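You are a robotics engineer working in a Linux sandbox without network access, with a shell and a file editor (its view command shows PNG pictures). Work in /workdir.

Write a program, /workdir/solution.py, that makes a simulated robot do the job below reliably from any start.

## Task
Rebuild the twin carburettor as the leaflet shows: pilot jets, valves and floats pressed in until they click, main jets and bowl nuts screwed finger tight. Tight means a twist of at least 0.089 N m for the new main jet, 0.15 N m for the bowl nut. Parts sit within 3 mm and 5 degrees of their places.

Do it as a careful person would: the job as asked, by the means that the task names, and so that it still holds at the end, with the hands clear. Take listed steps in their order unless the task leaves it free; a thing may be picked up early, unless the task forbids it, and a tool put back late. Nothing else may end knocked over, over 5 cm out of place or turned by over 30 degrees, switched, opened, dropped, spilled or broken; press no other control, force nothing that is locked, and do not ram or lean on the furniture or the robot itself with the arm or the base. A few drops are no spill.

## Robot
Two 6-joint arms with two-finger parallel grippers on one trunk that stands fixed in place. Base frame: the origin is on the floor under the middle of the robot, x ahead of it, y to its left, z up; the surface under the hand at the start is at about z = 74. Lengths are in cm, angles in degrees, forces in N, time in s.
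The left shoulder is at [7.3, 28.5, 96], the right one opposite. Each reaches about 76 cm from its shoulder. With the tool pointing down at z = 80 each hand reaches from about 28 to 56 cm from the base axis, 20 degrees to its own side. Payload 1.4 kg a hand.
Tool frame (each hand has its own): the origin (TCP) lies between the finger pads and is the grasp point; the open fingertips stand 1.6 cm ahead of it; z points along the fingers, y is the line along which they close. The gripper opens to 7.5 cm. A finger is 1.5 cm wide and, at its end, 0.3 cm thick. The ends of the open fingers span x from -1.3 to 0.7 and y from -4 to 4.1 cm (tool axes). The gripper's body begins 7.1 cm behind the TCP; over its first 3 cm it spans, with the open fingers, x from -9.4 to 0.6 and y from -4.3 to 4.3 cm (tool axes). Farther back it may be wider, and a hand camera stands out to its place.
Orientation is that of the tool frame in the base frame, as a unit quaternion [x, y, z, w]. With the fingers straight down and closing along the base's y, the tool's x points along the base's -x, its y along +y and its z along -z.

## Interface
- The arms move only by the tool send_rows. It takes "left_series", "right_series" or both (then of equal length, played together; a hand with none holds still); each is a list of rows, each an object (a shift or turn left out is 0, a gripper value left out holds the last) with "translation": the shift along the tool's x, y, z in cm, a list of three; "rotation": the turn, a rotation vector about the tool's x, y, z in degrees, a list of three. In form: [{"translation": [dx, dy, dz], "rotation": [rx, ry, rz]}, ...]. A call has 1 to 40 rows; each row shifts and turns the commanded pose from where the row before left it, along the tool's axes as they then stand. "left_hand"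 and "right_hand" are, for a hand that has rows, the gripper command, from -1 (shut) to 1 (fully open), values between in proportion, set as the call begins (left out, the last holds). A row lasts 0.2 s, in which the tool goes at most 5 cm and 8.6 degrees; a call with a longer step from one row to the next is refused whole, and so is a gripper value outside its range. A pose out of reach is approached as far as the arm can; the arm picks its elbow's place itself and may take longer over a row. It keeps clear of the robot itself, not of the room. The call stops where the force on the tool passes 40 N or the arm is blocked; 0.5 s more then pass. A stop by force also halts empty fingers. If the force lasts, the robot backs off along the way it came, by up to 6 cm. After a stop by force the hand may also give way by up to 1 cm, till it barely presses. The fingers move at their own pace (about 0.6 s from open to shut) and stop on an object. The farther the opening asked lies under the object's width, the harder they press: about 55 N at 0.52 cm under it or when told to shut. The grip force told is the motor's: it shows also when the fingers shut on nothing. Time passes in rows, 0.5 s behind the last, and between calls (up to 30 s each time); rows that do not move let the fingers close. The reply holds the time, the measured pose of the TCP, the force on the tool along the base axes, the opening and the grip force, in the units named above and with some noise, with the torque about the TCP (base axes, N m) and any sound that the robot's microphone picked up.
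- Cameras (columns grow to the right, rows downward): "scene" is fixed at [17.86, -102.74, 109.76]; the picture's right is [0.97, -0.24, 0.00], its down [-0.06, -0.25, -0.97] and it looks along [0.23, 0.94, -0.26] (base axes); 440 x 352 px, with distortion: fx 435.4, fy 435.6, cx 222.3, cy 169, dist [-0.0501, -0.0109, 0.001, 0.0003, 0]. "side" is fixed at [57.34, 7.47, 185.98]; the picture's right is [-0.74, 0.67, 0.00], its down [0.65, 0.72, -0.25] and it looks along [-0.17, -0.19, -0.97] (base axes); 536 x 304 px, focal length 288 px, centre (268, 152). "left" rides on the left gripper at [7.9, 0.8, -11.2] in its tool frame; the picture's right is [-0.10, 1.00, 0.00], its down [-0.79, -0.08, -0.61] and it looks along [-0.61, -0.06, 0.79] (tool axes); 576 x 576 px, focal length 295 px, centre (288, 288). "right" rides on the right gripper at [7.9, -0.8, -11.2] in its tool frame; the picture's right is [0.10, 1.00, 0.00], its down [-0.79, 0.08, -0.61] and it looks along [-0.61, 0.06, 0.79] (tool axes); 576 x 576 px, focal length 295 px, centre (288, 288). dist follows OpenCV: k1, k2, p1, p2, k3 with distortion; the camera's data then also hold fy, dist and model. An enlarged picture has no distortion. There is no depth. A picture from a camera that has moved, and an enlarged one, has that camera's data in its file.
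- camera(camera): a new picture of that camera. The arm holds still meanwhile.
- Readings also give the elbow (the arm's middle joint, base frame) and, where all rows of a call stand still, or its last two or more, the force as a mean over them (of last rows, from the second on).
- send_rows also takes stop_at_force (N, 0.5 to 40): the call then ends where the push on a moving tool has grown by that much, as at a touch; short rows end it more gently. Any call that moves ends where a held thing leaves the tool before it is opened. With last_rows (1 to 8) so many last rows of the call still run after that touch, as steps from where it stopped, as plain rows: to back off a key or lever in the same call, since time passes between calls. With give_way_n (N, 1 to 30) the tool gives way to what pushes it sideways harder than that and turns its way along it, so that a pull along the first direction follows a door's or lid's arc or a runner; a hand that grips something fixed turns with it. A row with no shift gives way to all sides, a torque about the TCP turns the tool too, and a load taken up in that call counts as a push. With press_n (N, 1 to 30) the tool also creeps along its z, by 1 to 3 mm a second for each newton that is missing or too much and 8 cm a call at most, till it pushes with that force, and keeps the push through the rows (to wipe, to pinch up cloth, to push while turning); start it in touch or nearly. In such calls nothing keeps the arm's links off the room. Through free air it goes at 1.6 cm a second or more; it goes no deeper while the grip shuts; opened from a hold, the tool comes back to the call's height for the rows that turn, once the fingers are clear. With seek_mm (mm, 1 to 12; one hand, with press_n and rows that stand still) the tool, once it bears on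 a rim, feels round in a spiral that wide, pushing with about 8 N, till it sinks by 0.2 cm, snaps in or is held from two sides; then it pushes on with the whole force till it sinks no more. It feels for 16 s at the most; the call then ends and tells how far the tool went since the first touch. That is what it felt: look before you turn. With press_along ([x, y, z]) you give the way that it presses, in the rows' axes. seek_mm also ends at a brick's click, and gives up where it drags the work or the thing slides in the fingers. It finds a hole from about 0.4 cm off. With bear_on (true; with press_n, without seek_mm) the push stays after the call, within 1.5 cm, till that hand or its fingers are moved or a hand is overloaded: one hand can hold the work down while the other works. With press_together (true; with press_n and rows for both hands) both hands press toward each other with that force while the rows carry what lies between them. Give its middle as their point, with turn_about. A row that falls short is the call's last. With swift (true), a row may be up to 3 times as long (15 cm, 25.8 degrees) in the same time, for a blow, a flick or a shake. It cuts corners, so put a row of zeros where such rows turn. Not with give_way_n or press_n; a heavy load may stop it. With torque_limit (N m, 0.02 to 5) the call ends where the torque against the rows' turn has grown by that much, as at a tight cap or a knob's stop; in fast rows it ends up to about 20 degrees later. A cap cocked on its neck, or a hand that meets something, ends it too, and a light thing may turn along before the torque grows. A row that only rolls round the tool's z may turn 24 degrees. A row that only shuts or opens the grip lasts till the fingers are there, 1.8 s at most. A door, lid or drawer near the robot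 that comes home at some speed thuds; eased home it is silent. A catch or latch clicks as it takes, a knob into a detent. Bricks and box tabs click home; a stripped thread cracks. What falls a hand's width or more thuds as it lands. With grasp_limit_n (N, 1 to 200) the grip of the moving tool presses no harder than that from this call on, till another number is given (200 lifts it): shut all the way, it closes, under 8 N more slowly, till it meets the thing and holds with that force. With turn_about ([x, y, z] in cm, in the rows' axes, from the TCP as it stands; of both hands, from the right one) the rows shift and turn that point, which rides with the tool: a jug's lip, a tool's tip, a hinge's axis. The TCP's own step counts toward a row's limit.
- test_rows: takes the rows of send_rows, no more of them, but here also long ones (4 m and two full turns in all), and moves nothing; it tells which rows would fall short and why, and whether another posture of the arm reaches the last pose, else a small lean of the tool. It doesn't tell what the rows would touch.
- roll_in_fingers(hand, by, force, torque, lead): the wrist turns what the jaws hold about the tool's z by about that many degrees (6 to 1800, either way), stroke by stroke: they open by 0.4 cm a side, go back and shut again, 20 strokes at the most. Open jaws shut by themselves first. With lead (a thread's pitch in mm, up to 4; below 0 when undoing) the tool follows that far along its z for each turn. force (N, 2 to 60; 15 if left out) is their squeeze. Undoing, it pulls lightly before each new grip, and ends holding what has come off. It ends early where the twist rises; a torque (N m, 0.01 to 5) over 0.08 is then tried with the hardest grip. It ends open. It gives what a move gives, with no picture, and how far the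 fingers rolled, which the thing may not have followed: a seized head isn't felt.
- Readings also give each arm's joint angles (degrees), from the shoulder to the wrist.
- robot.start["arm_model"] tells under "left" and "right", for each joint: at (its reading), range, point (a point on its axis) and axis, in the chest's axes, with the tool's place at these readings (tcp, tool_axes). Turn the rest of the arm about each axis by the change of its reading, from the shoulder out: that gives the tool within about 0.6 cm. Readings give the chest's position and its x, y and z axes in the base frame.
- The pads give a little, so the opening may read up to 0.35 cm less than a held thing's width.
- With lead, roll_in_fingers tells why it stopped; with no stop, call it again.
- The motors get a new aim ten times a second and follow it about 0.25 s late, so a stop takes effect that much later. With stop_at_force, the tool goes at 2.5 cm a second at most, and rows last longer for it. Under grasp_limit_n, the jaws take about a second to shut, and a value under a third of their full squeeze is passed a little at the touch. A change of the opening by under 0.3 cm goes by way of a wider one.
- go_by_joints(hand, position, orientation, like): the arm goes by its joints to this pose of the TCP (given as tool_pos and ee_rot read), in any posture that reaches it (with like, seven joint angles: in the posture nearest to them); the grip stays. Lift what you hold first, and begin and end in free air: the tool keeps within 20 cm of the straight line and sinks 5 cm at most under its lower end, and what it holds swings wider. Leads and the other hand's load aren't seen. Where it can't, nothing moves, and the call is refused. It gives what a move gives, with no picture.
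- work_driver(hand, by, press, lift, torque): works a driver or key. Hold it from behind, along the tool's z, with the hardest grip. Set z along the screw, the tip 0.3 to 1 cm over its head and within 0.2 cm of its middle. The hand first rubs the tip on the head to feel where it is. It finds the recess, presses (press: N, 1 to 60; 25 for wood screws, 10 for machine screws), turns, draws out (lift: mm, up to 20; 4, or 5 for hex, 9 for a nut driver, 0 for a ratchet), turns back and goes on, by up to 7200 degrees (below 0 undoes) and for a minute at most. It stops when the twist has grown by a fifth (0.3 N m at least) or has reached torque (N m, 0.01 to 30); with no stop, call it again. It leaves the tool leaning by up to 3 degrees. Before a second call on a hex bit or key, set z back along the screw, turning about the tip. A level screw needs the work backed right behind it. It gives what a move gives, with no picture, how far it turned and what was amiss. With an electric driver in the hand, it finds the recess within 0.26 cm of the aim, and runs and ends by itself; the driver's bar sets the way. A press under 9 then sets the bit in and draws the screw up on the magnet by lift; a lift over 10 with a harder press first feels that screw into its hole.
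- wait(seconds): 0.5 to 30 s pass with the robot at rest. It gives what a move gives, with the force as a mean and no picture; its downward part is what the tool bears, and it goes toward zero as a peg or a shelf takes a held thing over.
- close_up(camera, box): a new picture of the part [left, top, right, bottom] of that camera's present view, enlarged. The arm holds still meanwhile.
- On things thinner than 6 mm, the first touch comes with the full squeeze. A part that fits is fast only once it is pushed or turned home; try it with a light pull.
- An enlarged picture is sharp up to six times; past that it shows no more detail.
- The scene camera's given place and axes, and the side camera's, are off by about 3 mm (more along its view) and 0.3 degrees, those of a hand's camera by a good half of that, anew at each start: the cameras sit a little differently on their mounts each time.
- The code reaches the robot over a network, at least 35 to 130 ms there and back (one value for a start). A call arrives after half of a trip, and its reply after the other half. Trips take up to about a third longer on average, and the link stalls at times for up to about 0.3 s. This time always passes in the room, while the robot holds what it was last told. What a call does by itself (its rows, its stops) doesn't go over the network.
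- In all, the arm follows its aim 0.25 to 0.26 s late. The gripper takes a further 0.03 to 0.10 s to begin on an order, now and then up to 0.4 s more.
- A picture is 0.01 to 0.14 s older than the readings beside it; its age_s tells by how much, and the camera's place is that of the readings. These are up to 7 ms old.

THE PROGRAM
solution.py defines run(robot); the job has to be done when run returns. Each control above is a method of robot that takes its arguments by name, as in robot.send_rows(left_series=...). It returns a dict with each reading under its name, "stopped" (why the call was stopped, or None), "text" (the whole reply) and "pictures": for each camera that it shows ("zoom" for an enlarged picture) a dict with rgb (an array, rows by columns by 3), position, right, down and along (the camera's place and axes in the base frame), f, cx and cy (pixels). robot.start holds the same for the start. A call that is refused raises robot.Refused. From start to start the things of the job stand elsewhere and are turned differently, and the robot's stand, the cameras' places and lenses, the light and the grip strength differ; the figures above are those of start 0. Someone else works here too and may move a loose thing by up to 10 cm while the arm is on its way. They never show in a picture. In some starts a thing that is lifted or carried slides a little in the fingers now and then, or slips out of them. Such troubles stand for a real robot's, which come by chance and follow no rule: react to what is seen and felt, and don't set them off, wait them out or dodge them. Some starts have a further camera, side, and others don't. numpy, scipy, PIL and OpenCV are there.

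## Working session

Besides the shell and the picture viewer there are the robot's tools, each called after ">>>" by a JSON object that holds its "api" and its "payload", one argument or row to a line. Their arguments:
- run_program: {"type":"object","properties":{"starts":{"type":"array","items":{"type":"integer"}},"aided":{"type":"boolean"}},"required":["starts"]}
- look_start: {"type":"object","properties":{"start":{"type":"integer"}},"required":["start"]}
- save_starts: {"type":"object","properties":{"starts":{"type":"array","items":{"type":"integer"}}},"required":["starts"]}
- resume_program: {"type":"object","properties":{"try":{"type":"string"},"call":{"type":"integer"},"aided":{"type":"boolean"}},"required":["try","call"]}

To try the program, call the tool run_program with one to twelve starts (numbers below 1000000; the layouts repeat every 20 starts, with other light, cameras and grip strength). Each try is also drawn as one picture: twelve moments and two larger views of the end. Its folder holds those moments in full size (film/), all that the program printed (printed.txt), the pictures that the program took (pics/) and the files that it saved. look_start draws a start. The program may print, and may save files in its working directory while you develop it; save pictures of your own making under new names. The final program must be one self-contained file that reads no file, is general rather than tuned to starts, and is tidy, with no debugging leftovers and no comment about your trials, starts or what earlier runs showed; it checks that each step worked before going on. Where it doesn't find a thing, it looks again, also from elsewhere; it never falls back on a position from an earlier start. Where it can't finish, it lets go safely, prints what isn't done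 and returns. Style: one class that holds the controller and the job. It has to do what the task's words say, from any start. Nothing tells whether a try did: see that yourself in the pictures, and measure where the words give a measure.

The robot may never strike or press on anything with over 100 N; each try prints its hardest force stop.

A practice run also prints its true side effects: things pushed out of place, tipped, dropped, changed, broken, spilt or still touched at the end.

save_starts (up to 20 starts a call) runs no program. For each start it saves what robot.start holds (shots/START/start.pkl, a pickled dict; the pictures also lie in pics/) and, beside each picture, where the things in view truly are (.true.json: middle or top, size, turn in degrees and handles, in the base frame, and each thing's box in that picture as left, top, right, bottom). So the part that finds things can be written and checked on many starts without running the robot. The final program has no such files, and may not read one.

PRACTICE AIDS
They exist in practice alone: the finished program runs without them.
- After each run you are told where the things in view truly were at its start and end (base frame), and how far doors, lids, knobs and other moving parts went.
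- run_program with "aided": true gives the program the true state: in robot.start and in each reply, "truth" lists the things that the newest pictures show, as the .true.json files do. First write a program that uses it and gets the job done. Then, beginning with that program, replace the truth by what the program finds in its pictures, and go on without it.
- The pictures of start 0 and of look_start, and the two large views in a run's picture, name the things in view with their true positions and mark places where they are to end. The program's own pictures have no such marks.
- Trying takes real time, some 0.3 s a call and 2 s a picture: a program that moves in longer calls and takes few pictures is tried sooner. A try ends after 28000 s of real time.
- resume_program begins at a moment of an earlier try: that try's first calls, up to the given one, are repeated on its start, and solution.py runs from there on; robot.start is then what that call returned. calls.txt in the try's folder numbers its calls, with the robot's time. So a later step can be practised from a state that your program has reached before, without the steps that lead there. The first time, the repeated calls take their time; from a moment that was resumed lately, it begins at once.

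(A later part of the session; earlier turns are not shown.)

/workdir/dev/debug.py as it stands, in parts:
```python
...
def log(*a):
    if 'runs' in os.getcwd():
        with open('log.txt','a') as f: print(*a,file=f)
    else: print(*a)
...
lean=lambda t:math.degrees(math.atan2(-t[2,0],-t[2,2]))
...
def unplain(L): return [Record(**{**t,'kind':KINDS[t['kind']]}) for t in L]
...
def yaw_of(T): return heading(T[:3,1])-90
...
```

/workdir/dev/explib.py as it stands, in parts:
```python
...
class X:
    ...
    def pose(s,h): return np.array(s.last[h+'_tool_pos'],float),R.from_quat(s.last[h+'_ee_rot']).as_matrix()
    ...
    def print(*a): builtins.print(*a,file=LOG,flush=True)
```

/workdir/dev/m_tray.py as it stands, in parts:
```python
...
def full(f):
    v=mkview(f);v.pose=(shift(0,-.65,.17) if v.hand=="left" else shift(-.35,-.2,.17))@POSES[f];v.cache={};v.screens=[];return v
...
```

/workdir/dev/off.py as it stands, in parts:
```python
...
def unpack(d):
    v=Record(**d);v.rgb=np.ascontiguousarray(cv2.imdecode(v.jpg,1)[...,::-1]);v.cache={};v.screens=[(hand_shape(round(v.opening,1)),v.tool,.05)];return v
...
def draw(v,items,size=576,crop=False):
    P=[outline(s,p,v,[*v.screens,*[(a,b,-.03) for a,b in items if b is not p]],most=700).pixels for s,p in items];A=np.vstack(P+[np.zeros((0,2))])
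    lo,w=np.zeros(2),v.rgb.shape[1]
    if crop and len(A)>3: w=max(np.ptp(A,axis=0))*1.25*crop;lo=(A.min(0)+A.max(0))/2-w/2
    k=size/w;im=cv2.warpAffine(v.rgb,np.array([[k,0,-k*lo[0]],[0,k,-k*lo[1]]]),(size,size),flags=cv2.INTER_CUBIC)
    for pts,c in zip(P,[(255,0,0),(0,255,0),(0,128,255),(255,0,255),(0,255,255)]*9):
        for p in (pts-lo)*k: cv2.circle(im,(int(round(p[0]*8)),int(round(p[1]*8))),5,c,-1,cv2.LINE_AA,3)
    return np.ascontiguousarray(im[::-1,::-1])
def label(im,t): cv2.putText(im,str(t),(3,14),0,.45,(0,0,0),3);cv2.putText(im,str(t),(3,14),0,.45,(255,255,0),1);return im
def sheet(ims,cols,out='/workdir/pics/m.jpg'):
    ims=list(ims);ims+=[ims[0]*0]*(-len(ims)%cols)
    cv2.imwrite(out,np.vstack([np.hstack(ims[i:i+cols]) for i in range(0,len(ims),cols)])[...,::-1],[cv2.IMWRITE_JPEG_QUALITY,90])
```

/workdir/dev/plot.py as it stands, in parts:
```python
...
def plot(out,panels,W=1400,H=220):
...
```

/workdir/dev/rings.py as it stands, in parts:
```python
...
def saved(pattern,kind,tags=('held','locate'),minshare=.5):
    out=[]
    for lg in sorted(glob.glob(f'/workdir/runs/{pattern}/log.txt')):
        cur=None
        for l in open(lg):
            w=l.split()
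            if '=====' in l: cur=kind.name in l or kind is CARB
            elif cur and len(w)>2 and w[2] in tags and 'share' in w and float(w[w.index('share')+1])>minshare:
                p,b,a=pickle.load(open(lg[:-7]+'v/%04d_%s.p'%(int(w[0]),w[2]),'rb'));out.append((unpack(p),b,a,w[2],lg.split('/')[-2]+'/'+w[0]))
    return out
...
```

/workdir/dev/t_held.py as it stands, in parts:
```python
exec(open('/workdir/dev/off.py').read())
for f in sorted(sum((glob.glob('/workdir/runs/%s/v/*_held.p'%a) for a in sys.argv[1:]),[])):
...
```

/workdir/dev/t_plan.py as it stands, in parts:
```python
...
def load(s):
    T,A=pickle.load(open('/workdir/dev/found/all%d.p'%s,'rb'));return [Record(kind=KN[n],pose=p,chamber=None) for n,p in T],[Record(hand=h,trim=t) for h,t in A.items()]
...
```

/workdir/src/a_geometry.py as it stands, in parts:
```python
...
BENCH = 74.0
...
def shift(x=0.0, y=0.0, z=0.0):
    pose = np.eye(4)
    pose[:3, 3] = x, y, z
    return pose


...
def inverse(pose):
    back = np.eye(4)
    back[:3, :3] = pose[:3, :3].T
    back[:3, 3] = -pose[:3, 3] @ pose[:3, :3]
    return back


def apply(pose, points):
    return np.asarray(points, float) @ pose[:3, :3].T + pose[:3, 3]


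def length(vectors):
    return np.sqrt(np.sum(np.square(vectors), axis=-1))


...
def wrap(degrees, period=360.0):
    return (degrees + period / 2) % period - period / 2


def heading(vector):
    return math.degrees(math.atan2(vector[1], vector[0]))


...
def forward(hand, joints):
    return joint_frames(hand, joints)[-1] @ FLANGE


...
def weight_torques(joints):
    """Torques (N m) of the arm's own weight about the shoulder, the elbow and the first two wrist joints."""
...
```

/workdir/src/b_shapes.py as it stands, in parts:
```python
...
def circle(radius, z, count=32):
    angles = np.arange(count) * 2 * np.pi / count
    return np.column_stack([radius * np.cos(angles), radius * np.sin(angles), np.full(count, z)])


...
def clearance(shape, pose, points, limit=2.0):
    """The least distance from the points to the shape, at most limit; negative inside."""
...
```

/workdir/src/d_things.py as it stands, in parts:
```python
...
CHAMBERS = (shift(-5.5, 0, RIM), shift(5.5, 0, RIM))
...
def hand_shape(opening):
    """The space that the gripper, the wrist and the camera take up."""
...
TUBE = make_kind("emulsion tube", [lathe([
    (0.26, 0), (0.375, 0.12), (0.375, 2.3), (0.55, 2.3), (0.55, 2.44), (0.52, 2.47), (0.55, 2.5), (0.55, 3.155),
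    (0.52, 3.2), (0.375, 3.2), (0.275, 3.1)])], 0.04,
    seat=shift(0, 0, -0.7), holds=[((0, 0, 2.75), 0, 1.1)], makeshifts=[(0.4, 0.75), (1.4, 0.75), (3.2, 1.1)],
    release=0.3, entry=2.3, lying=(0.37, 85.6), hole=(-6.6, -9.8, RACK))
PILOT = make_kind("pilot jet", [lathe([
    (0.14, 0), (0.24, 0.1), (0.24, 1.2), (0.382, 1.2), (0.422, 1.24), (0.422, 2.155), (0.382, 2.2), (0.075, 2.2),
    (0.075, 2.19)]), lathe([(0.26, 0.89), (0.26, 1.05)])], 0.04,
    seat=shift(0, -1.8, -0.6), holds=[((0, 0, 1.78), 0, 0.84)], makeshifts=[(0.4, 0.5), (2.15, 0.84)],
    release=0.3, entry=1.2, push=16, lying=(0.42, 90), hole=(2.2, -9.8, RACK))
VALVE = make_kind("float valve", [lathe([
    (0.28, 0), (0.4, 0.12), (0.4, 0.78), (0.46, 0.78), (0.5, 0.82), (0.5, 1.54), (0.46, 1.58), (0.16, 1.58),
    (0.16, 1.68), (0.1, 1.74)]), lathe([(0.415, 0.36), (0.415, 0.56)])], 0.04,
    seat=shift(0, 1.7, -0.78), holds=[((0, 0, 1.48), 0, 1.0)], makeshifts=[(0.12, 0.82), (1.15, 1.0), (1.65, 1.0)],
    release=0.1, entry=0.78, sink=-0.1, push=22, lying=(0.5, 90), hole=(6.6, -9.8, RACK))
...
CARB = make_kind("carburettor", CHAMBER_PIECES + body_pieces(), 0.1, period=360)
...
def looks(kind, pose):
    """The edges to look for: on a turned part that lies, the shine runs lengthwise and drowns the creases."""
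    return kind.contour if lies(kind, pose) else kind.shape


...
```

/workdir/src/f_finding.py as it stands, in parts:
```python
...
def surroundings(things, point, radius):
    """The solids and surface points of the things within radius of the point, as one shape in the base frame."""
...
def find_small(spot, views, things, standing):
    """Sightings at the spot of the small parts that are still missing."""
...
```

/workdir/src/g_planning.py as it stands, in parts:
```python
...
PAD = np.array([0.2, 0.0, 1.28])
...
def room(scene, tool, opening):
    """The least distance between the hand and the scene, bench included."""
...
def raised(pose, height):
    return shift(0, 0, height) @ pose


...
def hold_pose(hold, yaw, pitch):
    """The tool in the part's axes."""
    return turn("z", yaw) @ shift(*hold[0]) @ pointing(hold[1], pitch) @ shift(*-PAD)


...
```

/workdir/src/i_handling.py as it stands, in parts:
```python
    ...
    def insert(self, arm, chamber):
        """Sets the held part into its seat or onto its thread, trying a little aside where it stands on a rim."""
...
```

>>> {"api": "run_program", "payload": {
  "starts": [2,19],
  "aided": true
}}

```text
start 2: the program ran to its end; ended at 257 s after 280 calls; force stops 0; side effects: none; picture: runs/025_start2/film.png
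truly, at the start (base frame, cm): twin carburettor middle [44.1, -6.5, 80.2], turned 69.0 degrees; emulsion tube middle [22.0, 18.2, 75.6], turned 144.0 degrees; bowl gasket middle [42.8, 14.0, 75.9], turned -90.0 degrees; carburettor bowl middle [30.4, 36.9, 75.7], turned -70.0 degrees; emulsion tube middle [34.4, -43.9, 75.6], turned 176.0 degrees; bowl gasket middle [42.8, -36.0, 75.9], turned -90.0 degrees; carburettor bowl middle [42.8, -26.0, 76.5], turned -90.0 degrees; new main jet middle [27.2, 21.2, 77.5], turned -90.0 degrees; new pilot jet middle [30.1, -4.0, 75.1], turned -13.0 degrees; float valve middle [23.5, 22.7, 74.9], turned -20.0 degrees; carburettor float middle [28.4, 3.2, 75.2], turned 36.0 degrees; bowl nut middle [30.9, 24.8, 76.7], turned 162.0 degrees; new main jet middle [27.2, -28.8, 77.5], turned -90.0 degrees; new pilot jet middle [29.7, -10.6, 75.1], turned 164.0 degrees; float valve middle [37.8, -46.1, 74.9], turned 123.0 degrees; carburettor float middle [33.0, -26.0, 76.0], turned -90.0 degrees
truly, at the end (base frame, cm): twin carburettor middle [44.1, -6.5, 80.2], turned 69.0 degrees; emulsion tube middle [22.0, 18.2, 75.6], turned 144.0 degrees; bowl gasket middle [42.8, 14.0, 75.9], turned -90.0 degrees; carburettor bowl middle [30.4, 36.9, 75.7], turned -70.0 degrees; emulsion tube middle [34.4, -43.9, 75.6], turned 176.0 degrees; bowl gasket middle [42.8, -36.0, 75.9], turned -90.0 degrees; carburettor bowl middle [42.8, -26.0, 76.5], turned -90.0 degrees; new main jet middle [27.2, 21.2, 77.5], turned -90.0 degrees; new pilot jet middle [30.1, -4.0, 75.1], turned -13.0 degrees; float valve middle [23.5, 22.7, 74.9], turned -20.0 degrees; carburettor float middle [28.4, 3.2, 75.2], turned 36.0 degrees; bowl nut middle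 [30.9, 24.8, 76.7], turned 162.0 degrees; new main jet middle [27.2, -28.8, 77.5], turned -90.0 degrees; new pilot jet middle [29.7, -10.6, 75.1], turned 164.0 degrees; float valve middle [37.8, -46.1, 74.9], turned 123.0 degrees; carburettor float middle [33.0, -26.0, 76.0], turned -90.0 degrees

start 19: the program ran to its end; ended at 278 s after 280 calls; force stops 0; side effects: none; picture: runs/025_start19/film.png
truly, at the start (base frame, cm): twin carburettor middle [47.7, -5.4, 80.2], turned 52.0 degrees; emulsion tube middle [49.0, 34.4, 75.6], turned -159.0 degrees; bowl gasket middle [57.8, 14.0, 75.9], turned -90.0 degrees; carburettor bowl middle [61.5, 29.8, 76.4], turned 153.0 degrees; emulsion tube middle [41.7, -18.9, 74.5], turned -157.0 degrees; bowl gasket middle [57.8, -36.0, 75.9], turned -90.0 degrees; carburettor bowl middle [48.2, -25.0, 76.5], turned 179.0 degrees; new main jet middle [42.2, 21.2, 77.5], turned -90.0 degrees; new pilot jet middle [51.0, 29.7, 74.8], turned -18.0 degrees; float valve middle [44.7, 30.0, 74.5], turned 62.0 degrees; carburettor float middle [48.1, 24.0, 76.0], turned -90.0 degrees; bowl nut middle [48.3, 18.1, 76.7], turned -139.0 degrees; new main jet middle [42.2, -28.8, 77.5], turned -90.0 degrees; new pilot jet middle [37.6, -35.2, 75.1], turned 154.0 degrees; float valve middle [54.0, -41.7, 74.9], turned 175.0 degrees; carburettor float middle [42.5, -48.2, 75.2], turned 88.0 degrees
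truly, at the end (base frame, cm): twin carburettor middle [47.7, -5.4, 80.2], turned 52.0 degrees; emulsion tube middle [49.0, 34.4, 75.6], turned -159.0 degrees; bowl gasket middle [57.8, 14.0, 75.9], turned -90.0 degrees; carburettor bowl middle [61.5, 29.8, 76.4], turned 153.0 degrees; bowl gasket middle [57.8, -36.0, 75.9], turned -90.0 degrees; carburettor bowl middle [48.2, -25.0, 76.5], turned 179.0 degrees; new main jet middle [42.2, 21.2, 77.5], turned -90.0 degrees; new pilot jet middle [51.0, 29.7, 74.8], turned -18.0 degrees; float valve middle [44.7, 30.0, 74.5], turned 62.0 degrees; carburettor float middle [48.1, 24.0, 76.0], turned -90.0 degrees; bowl nut middle [48.3, 18.1, 76.7], turned -139.0 degrees; new main jet middle [42.2, -28.8, 77.5], turned -90.0 degrees; new pilot jet middle [37.6, -35.2, 75.1], turned 154.0 degrees; float valve middle [54.0, -41.7, 74.9], turned 175.0 degrees; carburettor float middle [42.5, -48.2, 75.2], turned 88.0 degrees; bowl nut middle [47.3, -51.7, 75.1], turned 144.0 degrees
```

```bash
cd /workdir && cat dev/plot.py; python -c "import matplotlib" ; cat > dev/t_fr.py <<'E'
import pickle,numpy as np,cv2,sys
rows=[]
for run in sys.argv[1:]:
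    F=pickle.load(open('/workdir/runs/%s/fr.p'%run,'rb'));ims=[]
    for j in range(6):
        im=np.full((300,300,3),255,np.uint8);k=60
        for g in (-2,-1,0,1,2): c=(0,0,0) if g==0 else (220,)*3;cv2.line(im,(150+g*k,0),(150+g*k,300),c);cv2.line(im,(0,150+g*k),(300,150+g*k),c)
        for a,b in zip(F,F[1:]):
            if a[1]!=b[1] or b[6]=='far': continue
            x=b[2][j]-a[3][j];y=b[3][j]-a[3][j]
            cv2.circle(im,(int(150+k*x),int(150-k*y)),2,(0,180,0) if b[6]=='rest' else (255,0,0) if b[1]=='left' else (0,0,255),-1)
        ims.append(im)
    rows.append(np.hstack(ims))
cv2.imwrite('/workdir/pics/m.jpg',np.vstack(rows))
E
rm -f pics/m.jpg; python dev/t_fr.py 025_start2 025_start19
```

```text
import numpy as np,cv2
COL=[(0,0,255),(0,160,0),(255,0,0),(0,160,255),(200,0,200),(160,160,0),(0,0,0)]
def plot(out,panels,W=1400,H=220):
    ims=[]
    for title,Y in panels:
        Y=np.array(Y,float);Y=Y.reshape(len(Y),-1);im=np.full((H,W,3),255,np.uint8);lo,hi=np.nanmin(Y),np.nanmax(Y);hi=max(hi,lo+1e-6)
        fy=lambda y:H-10-(y-lo)/(hi-lo)*(H-25);xs=50+np.arange(len(Y))*(W-60)/max(1,len(Y)-1)
        st=10**np.floor(np.log10((hi-lo)/2.5));st*=5 if (hi-lo)/st>18 else 2 if (hi-lo)/st>9 else 1
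        for g in np.arange(np.ceil(lo/st),np.floor(hi/st)+1)*st:
            cv2.line(im,(45,int(fy(g))),(W,int(fy(g))),(220,220,220));cv2.putText(im,f'{g:.3g}',(0,int(fy(g))+4),0,.4,(0,0,0))
        for k in range(Y.shape[1]):
            pts=np.c_[xs,fy(Y[:,k])].astype(np.int32);cv2.polylines(im,[pts],False,COL[k%7],1,cv2.LINE_AA)
            for p in pts: cv2.circle(im,tuple(map(int,p)),1,COL[k%7],-1)
        cv2.putText(im,title,(60,12),0,.45,(0,0,0));ims.append(im)
    cv2.imwrite(out,np.vstack(ims))Traceback (most recent call last):
  File "<string>", line 1, in <module>
    import matplotlib
ModuleNotFoundError: No module named 'matplotlib'
```

View /workdir/pics/m.jpg

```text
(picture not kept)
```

```bash
cd /workdir && cat > /tmp/a.py <<'E'
import pickle,numpy as np,sys
sys.path.insert(0,'/workdir/dev');from plot import plot
F=pickle.load(open('/workdir/runs/025_start2/fr.p','rb'))
F=[f for f in F if f[1]=='right'][1:93]
C=np.array([f[2] for f in F]);M=np.array([f[3] for f in F]);base=np.zeros_like(C)
for i,f in enumerate(F):
    if f[6]=='far': b=C[i]
    base[i]=b
plot('/workdir/pics/m.jpg',[('j%d'%(j+1),np.c_[(C-base)[:,j],(M-base)[:,j],(C-M)[:,j]]) for j in (1,2,3)],H=300)
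E
rm -f pics/m.jpg; python /tmp/a.py
```

```text
(no output)
```

View /workdir/pics/m.jpg

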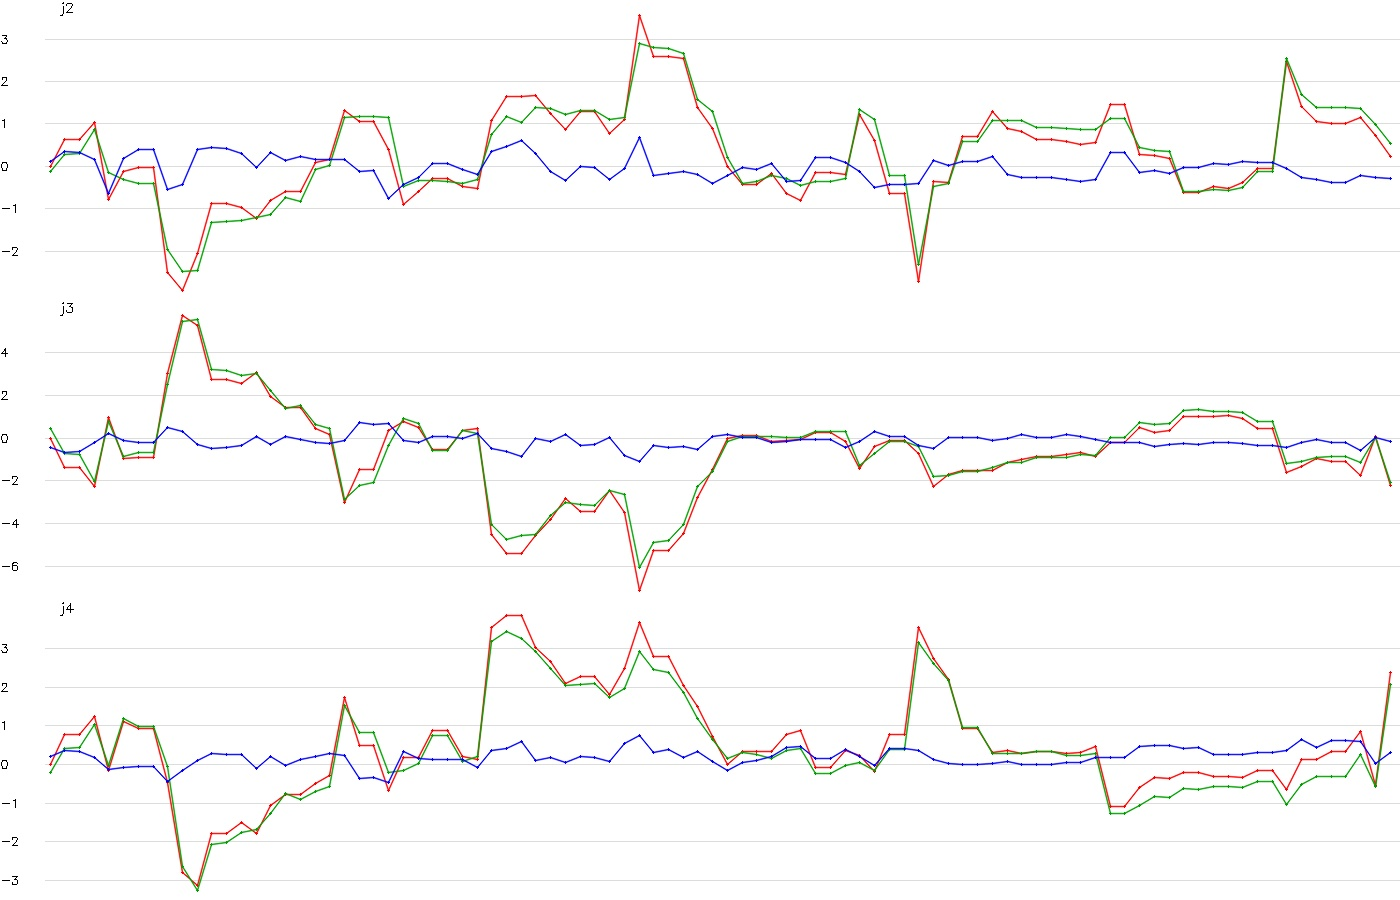

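```bash
cd /workdir && cat > /tmp/a.py <<'E'
exec(open('/workdir/dev/off.py').read())
from scipy.optimize import least_squares
D=[]
for r in ('025_start2','025_start19'):
    F=pickle.load(open('/workdir/runs/%s/fr.p'%r,'rb'))
    D+=[(b[1],a[3],b[2]-a[2],a[2]-a[3],b[3]-a[3],b[6],b[4]) for a,b in zip(F,F[1:]) if a[1]==b[1] and b[6]!='far']
def cart(d,e): return (forward(d[0],np.radians(d[1]+e))-forward(d[0],np.radians(d[1])))[:3,3]
R=[d for d in D if d[5]=='rest'];print('rest move',np.std([cart(d,d[4]) for d in R],0),np.abs([cart(d,d[4]) for d in R]).max(0))
D=[d for d in D if d[5]=='small']
dc,lag,dm=(np.array([d[i] for d in D]) for i in (2,3,4));size=np.array([length(cart(d,d[2])) for d in D])
def rep(tag,pred):
    E=np.array([cart(d,e) for d,e in zip(D,dm-pred)])
    print(tag,(dm-pred).std(0),*[E[(size>a)&(size<b)].std(0) for a,b in((0,.15),(.15,.4),(.4,3))],abs(E).max(0))
rep('ident',dc)
P=[]
for j in range(6):
    A=np.c_[dc[:,j],lag[:,j],np.tanh(dc[:,j]/.3),np.ones(len(dc))];w=np.linalg.lstsq(A,dm[:,j],rcond=None)[0];P.append(A@w);print(j,w)
rep('lin',np.array(P).T)
P=[]
G=np.array([abs(weight_torques(np.radians(d[1]))) for d in D])
for j in range(6):
    f=lambda p:(lambda x,w:x-w*np.tanh(p[2]*x/w))(dc[:,j]*p[4]+lag[:,j]*p[5]+p[3],abs(p[0]+p[1]*G[:,j])+1e-3)
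    p=least_squares(lambda p:f(p)-dm[:,j],[.3,0,1,0,1,1]).x;P.append(f(p));print(j,p)
rep('dead',np.array(P).T)
print(np.corrcoef((dm-np.array(P).T).T).round(1))
E
python /tmp/a.py
```

```text
rest move [0.01 0.02 0.02] [0.05 0.12 0.07]
ident [0.15 0.36 0.4  0.26 0.11 0.18] [0.06 0.05 0.1 ] [0.08 0.08 0.15] [0.11 0.11 0.25] [0.29 0.31 0.68]
0 [ 0.96  0.4  -0.11  0.01]
1 [ 0.96  0.46 -0.25 -0.  ]
2 [ 0.96  0.42 -0.17  0.06]
3 [ 0.93  0.36 -0.1  -0.05]
4 [ 1.04  0.16 -0.25 -0.01]
5 [ 0.96  0.39 -0.16  0.01]
lin [0.09 0.21 0.29 0.19 0.07 0.1 ] [0.05 0.05 0.1 ] [0.06 0.06 0.1 ] [0.08 0.07 0.14] [0.22 0.2  0.44]
0 [  0.12 -37.05   0.46   0.01   0.98   0.54]
1 [0.01 0.04 0.98 0.02 1.02 0.76]
2 [-0.59  0.14  0.87  0.07  0.97  0.51]
3 [ 0.04  0.13  0.73 -0.06  0.93  0.43]
4 [1.95 1.08 0.97 0.09 3.23 1.56]
5 [  0.16 -47.36   0.74   0.     0.97   0.57]
dead [0.09 0.17 0.29 0.19 0.07 0.1 ] [0.04 0.05 0.08] [0.06 0.05 0.09] [0.08 0.06 0.11] [0.24 0.2  0.47]
[[ 1.  -0.   0.  -0.  -0.4  0.6]
 [-0.   1.  -0.7  0.5  0.   0.1]
 [ 0.  -0.7  1.  -0.8  0.  -0.1]
 [-0.   0.5 -0.8  1.   0.   0. ]
 [-0.4  0.   0.   0.   1.  -0.3]
 [ 0.6  0.1 -0.1  0.  -0.3  1. ]]
```

```bash
cd /workdir && cat > /tmp/b.py <<'E'
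exec(open('/workdir/dev/off.py').read())
from scipy.optimize import least_squares
D=[]
for r in ('025_start2','025_start19'):
    F=pickle.load(open('/workdir/runs/%s/fr.p'%r,'rb'))
    D+=[(b[1],a[3],b[2]-a[2],a[2]-a[3],b[3]-a[3],b[6],b[4]) for a,b in zip(F,F[1:]) if a[1]==b[1] and b[6]!='rest']
def cart(d,e): return (forward(d[0],np.radians(d[1]+e))-forward(d[0],np.radians(d[1])))[:3,3]
dc,lag,dm=(np.array([d[i] for d in D]) for i in (2,3,4));size=np.array([length(cart(d,d[2])) for d in D]);ok=np.array([d[5]=='small' for d in D])
G=np.array([abs(weight_torques(np.radians(d[1]+d[4]))) for d in D])
def rep(tag,pred):
    E=np.array([cart(d,e) for d,e in zip(D,dm-pred)])
    print(tag,(dm-pred)[ok].std(0),*[E[ok&(size>a)&(size<b)].std(0).round(3) for a,b in((0,.15),(.15,.4),(.4,3))],abs(E[ok]).max(0))
np.set_printoptions(precision=3)
def play(p,j,mode):
    l=0;out=[]
    for c,m,g in zip(dc[:,j],dm[:,j],G[:,j]):
        w=abs(p[0]+p[1]*g)+1e-3
        if mode==0: n=min(w,max(-w,l+c));out.append(c-(n-l));l=n
        if mode==1: n=min(w,max(-w,l+c*p[2]));out.append(c-(n-l));l=n
        if mode==2: n=min(w,max(-w,l+c*p[2]));out.append(c-(n-l));l=min(w,max(-w,n+p[3]*(m-out[-1])))
        if mode==3: n=w*math.tanh((l+c*p[2])/w);out.append(c-(n-l));l=min(w,max(-w,n+p[3]*(m-out[-1])))
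    return np.array(out)
rep('id',dc)
for mode in range(4):
    P=[];ps=[]
    for j in range(6):
        p=least_squares(lambda p:np.r_[(play(p,j,mode)-dm[:,j])[ok],.1*(p-[.1,.02,.8,0])],[.1,.02,.8,0]).x;P.append(play(p,j,mode));ps.append(p)
    rep(mode,np.array(P).T);print(np.array(ps).T)
E
python /tmp/b.py
```

```text
id [0.145 0.355 0.398 0.262 0.114 0.181] [0.058 0.054 0.098] [0.084 0.081 0.151] [0.106 0.115 0.247] [0.285 0.315 0.682]
0 [0.1   0.166 0.31  0.205 0.071 0.101] [0.058 0.051 0.079] [0.068 0.066 0.107] [0.08  0.074 0.118] [0.269 0.236 0.547]
[[ 0.116  0.052  0.265  0.117  0.186  0.156]
 [ 0.02   0.03  -0.01   0.061  0.011  0.02 ]
 [ 0.8    0.8    0.8    0.8    0.8    0.8  ]
 [ 0.     0.     0.     0.     0.     0.   ]]
1 [0.094 0.164 0.308 0.203 0.07  0.101] [0.053 0.049 0.076] [0.067 0.056 0.101] [0.079 0.067 0.114] [0.269 0.211 0.473]
[[ 0.122  0.06   0.304  0.126  0.166  0.157]
 [ 0.02   0.028 -0.016  0.043  0.084  0.02 ]
 [ 0.529  0.884  0.769  0.678  0.87   0.861]
 [ 0.     0.     0.     0.     0.     0.   ]]
2 [0.092 0.159 0.289 0.194 0.071 0.097] [0.055 0.047 0.072] [0.064 0.055 0.098] [0.075 0.065 0.102] [0.243 0.212 0.432]
[[ 0.13   0.062  0.24   0.142  0.171  0.172]
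 [ 0.02   0.031  0.003  0.072  0.051  0.02 ]
 [ 0.538  0.88   0.918  0.713  0.885  0.779]
 [-0.328 -0.383 -0.668 -0.502  0.064 -0.418]]
3 [0.092 0.156 0.288 0.192 0.071 0.096] [0.052 0.048 0.072] [0.06  0.055 0.094] [0.074 0.064 0.103] [0.251 0.22  0.431]
[[ 0.139  0.051  0.249  0.104  0.209  0.178]
 [ 0.02   0.035  0.005  0.225 -0.004  0.02 ]
 [ 0.548  0.919  0.848  0.565  0.916  0.85 ]
 [-0.338 -0.429 -0.63  -0.552 -0.477 -0.377]]
```

```bash
cd /workdir; cat > /tmp/c.py <<'E'
exec(open('/workdir/dev/off.py').read())
carb=Record(kind=CARB,pose=shift(0,0,BENCH),chamber=None);C=carb.pose@CHAMBERS[0]
T=[carb]+[Record(kind=k,pose=C@k.seat) for k in (TUBE,PILOT)]
seat=C@VALVE.seat;sc=surroundings(T,seat[:3,3],5)
for op,low in((1.1,0),(1.0,.3)):
  print('op',op,'low',low,'\nlean '+' '.join('%4d'%y for y in range(-90,91,10)))
  for p in range(-10,61,10):
    print('%4d '%p+' '.join('%4.0f'%(100*room(sc,raised(seat@hold_pose(VALVE.holds[0],y,p),-low),op)) for y in range(-90,91,10)))
for f in sorted(glob.glob('/workdir/runs/02[23]_*/v/*_held.p')):
    d=pickle.load(open(f,'rb'))
    if d[4][0]!='float valve': continue
    n=int(f[-11:-7]);L=[l for l in open(f.split('/v/')[0]+'/log.txt') if l.split() and l.split()[0].isdigit() and n<int(l.split()[0])<n+26]
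    if ' bring ' in open(f.split('/v/')[0]+'/log.txt').read().split('\n%d t'%n)[-1][:20] or not any('rose' in l for l in L) and n!=192: continue
    cb=[t['pose'] for t in d[3] if t['kind']=='carburettor'][0];t=d[0]['tool']
    print(f[14:-7],'yaw %.0f lean %.0f'%(wrap(yaw_of(t)-heading(cb[:3,0])),lean(t)),'pad',apply(inverse(d[2])@t,PAD),[re.sub(r'\s+',' ',l).split(' tilt')[0].split('press')[1] for l in L if 'press' in l][-1:],[re.sub(r'\s+',' ',l.split('rose')[1]) for l in L if 'rose' in l],[re.sub(r'\s+',' ',l.split('?')[1])[:24] for l in L if 'SEATED' in l][:1])
E
python /tmp/c.py; dev/lg 023 19 276 288 | grep -v carb
```

```text
op 1.1 low 0 
lean  -90  -80  -70  -60  -50  -40  -30  -20  -10    0   10   20   30   40   50   60   70   80   90
 -10   -8  -36  -50  -50  -49  -31  -24  -14   -6  -12  -23  -10  -16  -21    6    2  -20  -17  -24
   0   -5  -25  -33  -36  -45  -26  -16  -10   -6   -9  -22   -9   -8    2   13    2  -21  -15  -20
  10    1  -28  -29  -25  -31  -27  -16   -9   -2   -7  -20  -14  -21  -19   -6   10   -0  -12  -20
  20    8  -12  -26  -28  -31  -27  -19   -8   -2   -7   -9  -15  -28  -33  -29  -23  -10   -6   -7
  30  -10  -16   -3  -10  -21  -24  -14   -4  -12  -13   -4  -15  -30  -33  -32  -31  -32  -16    6
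  40  -19  -17   -5    5    4   -6   -7   -8  -26  -14   -2  -11  -29  -35  -35  -33  -35  -24    2
  50  -20  -17  -20    3   10   -6   -6   -8  -26  -19   -0  -10  -25  -39  -48  -37  -38  -26   -6
  60  -19  -26  -20    3    8  -17  -26   -9  -26  -19    1   -8  -24  -38  -62  -37  -52  -36   -7
op 1.0 low 0.3 
lean  -90  -80  -70  -60  -50  -40  -30  -20  -10    0   10   20   30   40   50   60   70   80   90
 -10  -13  -42  -56  -55  -45  -35  -30  -17   -8  -12  -26  -15  -22  -25   -1   -3  -25  -24  -25
   0  -13  -36  -44  -52  -45  -32  -27  -15   -8   -9  -25  -14   -8  -17    3   -2  -25  -20  -24
  10   -6  -27  -30  -34  -42  -26  -21  -12   -6   -7  -20  -17  -22  -20  -11   -2  -15  -20  -23
  20   -5  -20  -32  -32  -32  -24  -12   -7   -5  -12  -17  -17  -32  -34  -31  -34  -18   -7  -19
  30  -23  -16   -9  -17  -26  -25  -14  -13  -26  -13   -9  -16  -31  -35  -35  -34  -35  -25   -9
  40  -24  -16  -12  -12  -12  -12  -12  -13  -26  -13  -12  -13  -29  -36  -50  -40  -38  -28  -12
  50  -27  -18  -19  -14  -14  -24  -18  -14  -26  -14  -14  -14  -26  -35  -57  -40  -51  -40  -14
  60  -30  -31  -25  -13  -13  -24  -32  -15  -27  -15  -13  -13  -22  -35  -58  -42  -57  -41  -13
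023_start1/v/0194 yaw 10 lean 30 pad [0.08 0.   1.46] [' 13 [-0.15 -0.11] h -0.35'] [' [0.06 0.22 0.18] 1.04 ', ' [ 0.11 -0.34 3.12] 1.04 '] [' True [-0.03 -0.02 0.32 ']
023_start1/v/0408 yaw 170 lean 31 pad [-0.06  0.01  1.38] [' 4 [0.8 0.01] h -0.03'] [' [-0.09 -0.27 2.12] 1.76 '] []
023_start19/v/0268 yaw -10 lean 10 pad [ 0.08 -0.    1.35] [' 10 [0.01 0.01] h -0.21'] [' [-0.07 -0.01 0.18] 1.09 ', ' [-0.05 0.11 2.9 ] 0.96 '] [' True [ -0.01 0.01 0.2 0']
023_start19/v/0376 yaw 38 lean 34 pad [-0.22  0.03  0.  ] [] [' [-0.53 0.07 1.97] 1.62 '] []
023_start19/v/0403 yaw -130 lean 49 pad [-0.23 -0.    1.53] [' 13 [-0.38 -0.27] h -0.71'] [' [0.05 0.03 1.98] 1.12 '] [' False [ 0.03 0.16 -0.22']
023_start2/v/0192 yaw -89 lean 10 pad [-0.09  0.    1.2 ] [' 22 [-0.02 -0.11] h 0.11'] [] []
023_start2/v/0398 yaw -90 lean 9 pad [-0.12  0.    1.16] [] [' [-0.2 -0.22 2.14] 1.76 '] []
023_start2/v/0484 yaw -9 lean 10 pad [0.06 0.   1.53] [' 10 [-0.01 -0.06] h -0.12'] [' [-0.13 0.03 2.42] 1.09 '] [' True [-0.04 0.02 -0.02 ']
023_start2/v/0517 yaw -90 lean 20 pad [0.01 0.   1.48] [' 13 [-0.21 0.04] h -0.22'] [' [0.03 0.05 2.83] 1.05 '] [' True [ 0. 0.04 -0.03 0.']
023_start5/v/0201 yaw 170 lean 30 pad [-0.03 -0.    1.46] [' 10 [-0.23 0.09] h -0.22'] [' [-0.02 -0.03 0.17] 1.09 ', ' [0.13 0.14 3.3 ] 1.05 '] [' True [ 0.04 -0.01 -0.01']
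023_start5/v/0232 yaw 120 lean 10 pad [ 0.01 -0.    1.52] [' 10 [-0.1 0.02] h -0.15'] [' [-0.06 -0.01 2.64] 1.05 '] [' True [ 0.01 -0.01 -0.02']
023_start8/v/0257 yaw 120 lean 11 pad [-0.01 -0.    1.46] [' 13 [-0.13 0.08] h -0.28'] [' [-0.1 0.02 2.93] 1.05 '] [' True [ 0.02 -0.08 0.07 ']
023_start8/v/0447 yaw 96 lean 10 pad [-0.08 -0.    1.57] [] [' [ 0.22 -0.09 1.86] 1.74 '] []
023_start8/v/0471 yaw 170 lean 54 pad [-0.2   0.    1.39] [' 10 [-0.2 0.14] h -0.28'] [' [ 0.11 -0.06 2.42] 1.08 '] [' True [ 0.03 -0.03 -0.03']
277 t476 hover [ .05 -.12] h 1.00 tilt .4 F [1.3, 1.0, .2] Tz -.02 op .86
278 t477 lower 0 [.06 . ] h .84 tilt .0 F [.4, -.3, .4] Tz -.02 op .86
279 t480 press 4 [ .06 -.03] h .44 tilt .7 F [.44, .45, 6.6] Tz -.04 op .86
280 t482 press 7 [ .02 -. ] h .25 tilt .2 F [-.78, -.42, 7.71] Tz -.01 op .86
 # 281 send_rows None ['heard: snap']
281 t484 press 10 [.01 .01] h -.21 tilt .1 F [-.12, -.25, 10.41] Tz .0 op .86
284 t489 rose [-.07 -.01 .18] 1.09
286 t493 rose [-.05 .11 2.9 ] .96
288 t493 locate [-.19 .12 .27] [ .2 -.6 -. ] share .77 len 12.9
288 t493 SEATED? True [ -.01 .01 .2 .06 -.81 -10.31]
288 t493 DONE float valve 0 cpu 87 [([44.7, 30.0, 74.5], 90), ([42.9, -8.7, 85.1], 1)]
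288 t493 ===== float valve 1 0
288 t493 PLAN [44.1 30.6 74.4] up .04 [l 37/.06>35/.12 c15 @[49.1 32.1 74.5]] [l -35/.12>55/.05 c16 @[48.9 .7 84. ]]
```

```bash
cd /workdir && cat > /tmp/c.py <<'E'
exec(open('/workdir/dev/off.py').read())
carb=Record(kind=CARB,pose=shift(0,0,BENCH),chamber=None);C=carb.pose@CHAMBERS[0]
T=[carb]+[Record(kind=k,pose=C@k.seat) for k in (TUBE,PILOT)]
seat=C@VALVE.seat;sc=surroundings(T,seat[:3,3],5)
dense=np.vstack([apply(t.pose,np.vstack([t.kind.shape.points,t.kind.shape.corners])) for t in T]);dense=dense[length(dense-seat[:3,3])<5]
def rm(t,op): return min(room(sc,t,op),clearance(hand_shape(op),t,dense))
Y=list(range(-90,91,10))+[45,55,85]
for dx in(-.15,0,.15):
  print('dx',dx,'\nlean '+' '.join('%4d'%y for y in Y))
  for p in range(0,56,5):
    print('%4d '%p+' '.join('%4.0f'%(100*rm(seat@hold_pose(((dx,0,1.53),0,1),y,p),1.1)) for y in Y))
E
python /tmp/c.py
```

```text
dx -0.15 
lean  -90  -80  -70  -60  -50  -40  -30  -20  -10    0   10   20   30   40   50   60   70   80   90   45   55   85
   0    1  -27  -25  -28  -33  -29  -20  -10   -3   -8  -22  -10  -16   -9    2    2  -11  -21  -22   -5   10  -22
   5    1  -27  -27  -25  -30  -27  -21  -10   -4   -7  -21  -10  -21  -20   -5    9   -1  -12  -21  -13    4  -17
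  10    1  -24  -29  -28  -28  -26  -20   -9   -3   -5  -14  -11  -21  -28  -15   -3    4   -8  -12  -25  -11  -15
  15    5  -13  -27  -26  -28  -27  -19   -8   -2  -10   -3  -11  -20  -30  -27  -18   -7   -6   -1  -30  -19   -8
  20   -3  -14  -15  -26  -26  -26  -17   -6   -5  -11   -4  -11  -24  -30  -30  -24  -19   -5    8  -30  -28    2
  25  -11  -14   -1  -12  -22  -23  -15   -4  -14  -12   -3  -10  -24  -30  -28  -29  -31  -14    8  -29  -28   -5
  30  -20  -14   -1    5   -9  -16  -11   -9  -22  -13   -2  -10  -24  -33  -30  -29  -33  -21    5  -34  -26   -9
  35  -23  -17   -5    8    5   -5   -7   -9  -24  -15   -1  -10  -24  -34  -34  -28  -34  -24    3  -37  -32  -11
  40  -23  -25  -14    3   18    6   -1   -9  -24  -16    0  -10  -22  -37  -40  -35  -36  -25   -2  -40  -37  -12
  45  -23  -25  -20    3   10    1   -9   -9  -24  -16    2   -9  -22  -36  -49  -37  -36  -26   -6  -47  -40  -17
  50  -23  -25  -20    3    7   -9  -14  -10  -24  -17    2   -8  -22  -35  -51  -39  -39  -30   -7  -47  -48  -20
  55  -23  -25  -20    3    7  -12  -14  -16  -24  -17    3   -6  -22  -35  -59  -39  -48  -34   -7  -47  -52  -22
dx 0 
lean  -90  -80  -70  -60  -50  -40  -30  -20  -10    0   10   20   30   40   50   60   70   80   90   45   55   85
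   0   -5  -27  -30  -34  -42  -26  -20  -10   -3   -8  -22  -10   -7    2   13    2  -20  -21  -22    9   14  -22
   5    1  -27  -26  -30  -34  -27  -20  -10   -3   -7  -21  -10  -15   -8    9    3  -10  -20  -21    0   14  -21
  10    1  -27  -29  -28  -31  -26  -21  -10   -3   -6  -20  -12  -21  -18   -5   10   -1  -13  -21  -13    3  -18
  15    2  -22  -29  -28  -28  -27  -20   -8   -2   -4  -17  -13  -22  -28  -19   -5    4   -7  -14  -22  -13  -14
  20    8  -11  -26  -26  -27  -27  -18   -7   -1   -5   -7  -14  -25  -30  -28  -22   -9   -5   -5  -30  -25  -11
  25    2  -11  -13  -25  -29  -27  -16   -5   -0  -12   -4  -14  -27  -30  -30  -30  -22   -6    4  -30  -31   -3
  30   -7  -16   -2   -9  -20  -22  -14   -3  -10  -13   -3  -13  -28  -33  -30  -33  -33  -16    6  -31  -31   -5
  35  -17  -16   -2    7   -8  -14  -10   -8  -19  -14   -2  -12  -28  -34  -30  -33  -34  -22    5  -34  -31  -10
  40  -23  -16   -4    8    4   -5   -6   -9  -25  -16   -1  -10  -27  -35  -35  -32  -35  -24    4  -37  -30  -11
  45  -23  -25  -14    3    9    1   -0   -9  -26  -18    0  -10  -25  -39  -39  -38  -38  -25   -2  -39  -37  -11
  50  -23  -25  -20    3   10   -3   -9   -9  -26  -18    0  -10  -24  -39  -48  -37  -38  -26   -6  -48  -39  -17
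  55  -23  -25  -20    3    7  -12  -13   -9  -26  -19    1   -8  -24  -38  -51  -37  -42  -33   -7  -49  -49  -21
dx 0.15 
lean  -90  -80  -70  -60  -50  -40  -30  -20  -10    0   10   20   30   40   50   60   70   80   90   45   55   85
   0   -8  -29  -38  -42  -45  -26  -20  -10   -3   -8  -22  -10   -5   -4    8    2  -21  -21  -22    0   14  -22
   5   -4  -27  -31  -36  -43  -26  -20  -10   -4   -7  -21  -10   -8    6   15    2  -19  -20  -21   13   14  -21
  10    1  -28  -29  -33  -37  -26  -20  -10   -4   -6  -21  -12  -14   -8    9    2  -11  -18  -21   -0   14  -20
  15    1  -26  -29  -28  -34  -27  -20   -9   -3   -5  -20  -15  -21  -20   -7   10   -3  -14  -20  -14    2  -18
  20    3  -19  -27  -26  -30  -27  -19   -8   -2   -4  -17  -16  -25  -30  -22   -7    4   -6  -19  -25  -15  -13
  25   11   -9  -23  -27  -29  -26  -17   -6   -1   -3  -13  -16  -29  -31  -30  -25  -12   -5  -10  -30  -31  -12
  30    6   -7  -11  -24  -31  -25  -15   -5    0  -10   -5  -15  -31  -33  -33  -32  -25  -10   -2  -33  -32   -9
  35   -5  -17   -4   -8  -20  -22  -13   -3   -7  -15   -4  -15  -31  -34  -33  -33  -35  -18    5  -34  -33   -7
  40  -16  -18   -4    4   -9  -16  -10   -7  -18  -16   -3  -14  -30  -36  -33  -34  -36  -23    5  -35  -33   -9
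  45  -24  -18   -5    5   -5   -9   -6   -9  -26  -18   -2  -12  -30  -37  -37  -35  -36  -24    3  -37  -38  -10
  50  -25  -24  -14    4   -3   -6   -3   -9  -26  -20   -2  -10  -28  -39  -39  -39  -38  -25   -2  -39  -38  -11
  55  -25  -24  -19    3   -1  -10  -12   -9  -26  -20   -1  -10  -26  -42  -48  -39  -38  -26   -5  -50  -42  -18
```

```bash
cd /workdir && grep INSPECT runs/023_start8/log.txt | sed 's/  */ /g;s/\b0\././g' | grep " 29.4\|\[29.4" | cut -c1-220;  grep INSPECT runs/023_start19/log.txt runs/023_start1/log.txt -h | sed 's/  */ /g;s/\b0\././g' | awk '{for(i=1;i<=NF;i++) if($i ~ /^\.[0-9][0-9]$/){ if($i>.33) print; break}}' | cut -c1-200; cat > /tmp/d.py <<'E'
exec(open('/workdir/dev/off.py').read())
ims=[]
for f in sorted(glob.glob('/workdir/runs/023_start8/v/*_inspect.p')):
    V,spot,T,now=pickle.load(open(f,'rb'))
    if abs(spot[0]-29.4)>1: continue
    V=[unpack(v) for v in V];T=unplain(T);F=max(find_small(spot,V,T,False),key=lambda t:t.proof)
    ims+=[label(draw(v,[(looks(F.kind,F.pose),F.pose)],300,1.6),'%s %.2f'%(f[-14:-10],F.proof)) for v in V]
im=cv2.imread('/workdir/shots/8/pics/000_scene.png' if os.path.exists('/workdir/shots/8/pics/000_scene.png') else glob.glob('/workdir/shots/8/pics/*scene.png')[0])[...,::-1]
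ims.append(cv2.resize(im,(300,300)));ims.append(cv2.resize(cv2.imread('/workdir/start0/pics/000_side.png')[:,116:420,::-1],(300,300)))
sheet(ims,4)
E
rm -f pics/m.jpg; python /tmp/d.py
```

```text
79 t183 INSPECT [ 29.4 -51.3 74.6] 2 float valve .43 [ 29.3 -51. 74.5] [-.1 1. .1]; float valve .43 [ 29.3 -51. 74.6] [-.1 1. .1]; float valve .28 [ 29.2 -50.8 74.6] [ .1 -1. -. ];
342 t580 INSPECT [ 29.4 -51.3 74.6] 2 float valve .48 [ 29.3 -51. 74.6] [-.1 1. .1]; float valve .47 [ 29.3 -51. 74.5] [-.1 1. .1]; float valve .28 [ 29.2 -50.8 74.9] [ . -. -1.];
434 t779 INSPECT [ 29.4 -51.3 74.6] 2 float valve .52 [ 29.3 -51. 74.7] [-.1 1. -. ]; float valve .29 [ 29.3 -50.8 74.9] [ . -. -1.]; float valve .23 [ 29.2 -50.7 74.5] [ .3 -1. . ];
58 t138 INSPECT [ 41.1 -17.7 74.6] 2 emulsion tube .57 [ 41.1 -18.4 74.4] [-.1 1. .1]; emulsion tube .57 [ 41.1 -18.4 74.4] [-.1 1. .1]; pilot jet .42 [ 40.9 -17.9 74.4] [-.1 1. -. ];
62 t148 INSPECT [ 46.5 -50.1 76.2] 2 bowl nut .64 [ 47. -51.2 74.9] [. 1. .1]; bowl nut .64 [ 47. -51.2 74.9] [. 1. .1]; bowl nut .29 [ 46.8 -51.1 74.9] [-.1 1. .1];
67 t158 INSPECT [43.5 30.6 74.6] 2 float valve .56 [44.1 30.6 74.4] [ .9 -.5 . ]; float valve .56 [44.1 30.6 74.4] [ .9 -.5 . ]; float valve .55 [44.1 30.6 74.4] [ .9 -.5 . ];
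71 t166 INSPECT [50.1 30.3 74.6] 2 pilot jet .51 [50.3 30.3 74.6] [ .4 .9 -.2]; pilot jet .50 [50.3 30.3 74.6] [ .4 .9 -.2]; pilot jet .33 [50.5 30.4 74.6] [-.2 -1. . ];
358 t650 INSPECT [ 46.8 -50.1 76.2] 2 bowl nut .65 [ 47. -51.1 74.9] [. 1. .1]; bowl nut .63 [ 47. -51.1 74.9] [. 1. .1]; bowl nut .32 [ 46.8 -51. 75.1] [-.1 1. .2];
363 t660 INSPECT [43.8 30.9 74.6] 2 float valve .56 [44.1 30.5 74.4] [ .9 -.5 . ]; float valve .56 [44.1 30.5 74.4] [ .9 -.5 . ]; float valve .45 [44.1 30.5 74.4] [ .8 -.5 .2];
748 t1295 INSPECT [ 47.1 -50.1 76.2] 2 bowl nut .64 [ 47. -51.2 74.9] [. 1. .1]; bowl nut .64 [ 47. -51.2 74.9] [. 1. .1]; bowl nut .62 [ 47. -51.2 74.9] [. 1. .1];
1206 t1944 INSPECT [ 41.4 -43.5 76.2] 2 bowl nut .64 [ 42.6 -43.7 74.9] [-.7 -.7 .1]; bowl nut .64 [ 42.6 -43.7 74.9] [-.7 -.7 .1]; bowl nut .64 [ 42.6 -43.7 74.9] [-.7 -.7 .1];
345 t640 INSPECT [ 60.9 -51. 74.6] 2 float valve .39 [ 60. -50.8 74.5] [ .9 .4 -.3]; float valve .30 [ 60.1 -50.8 74.7] [.8 .5 . ]; float valve .29 [ 61. -50.2 74.4] [.8 .6 . ];
```

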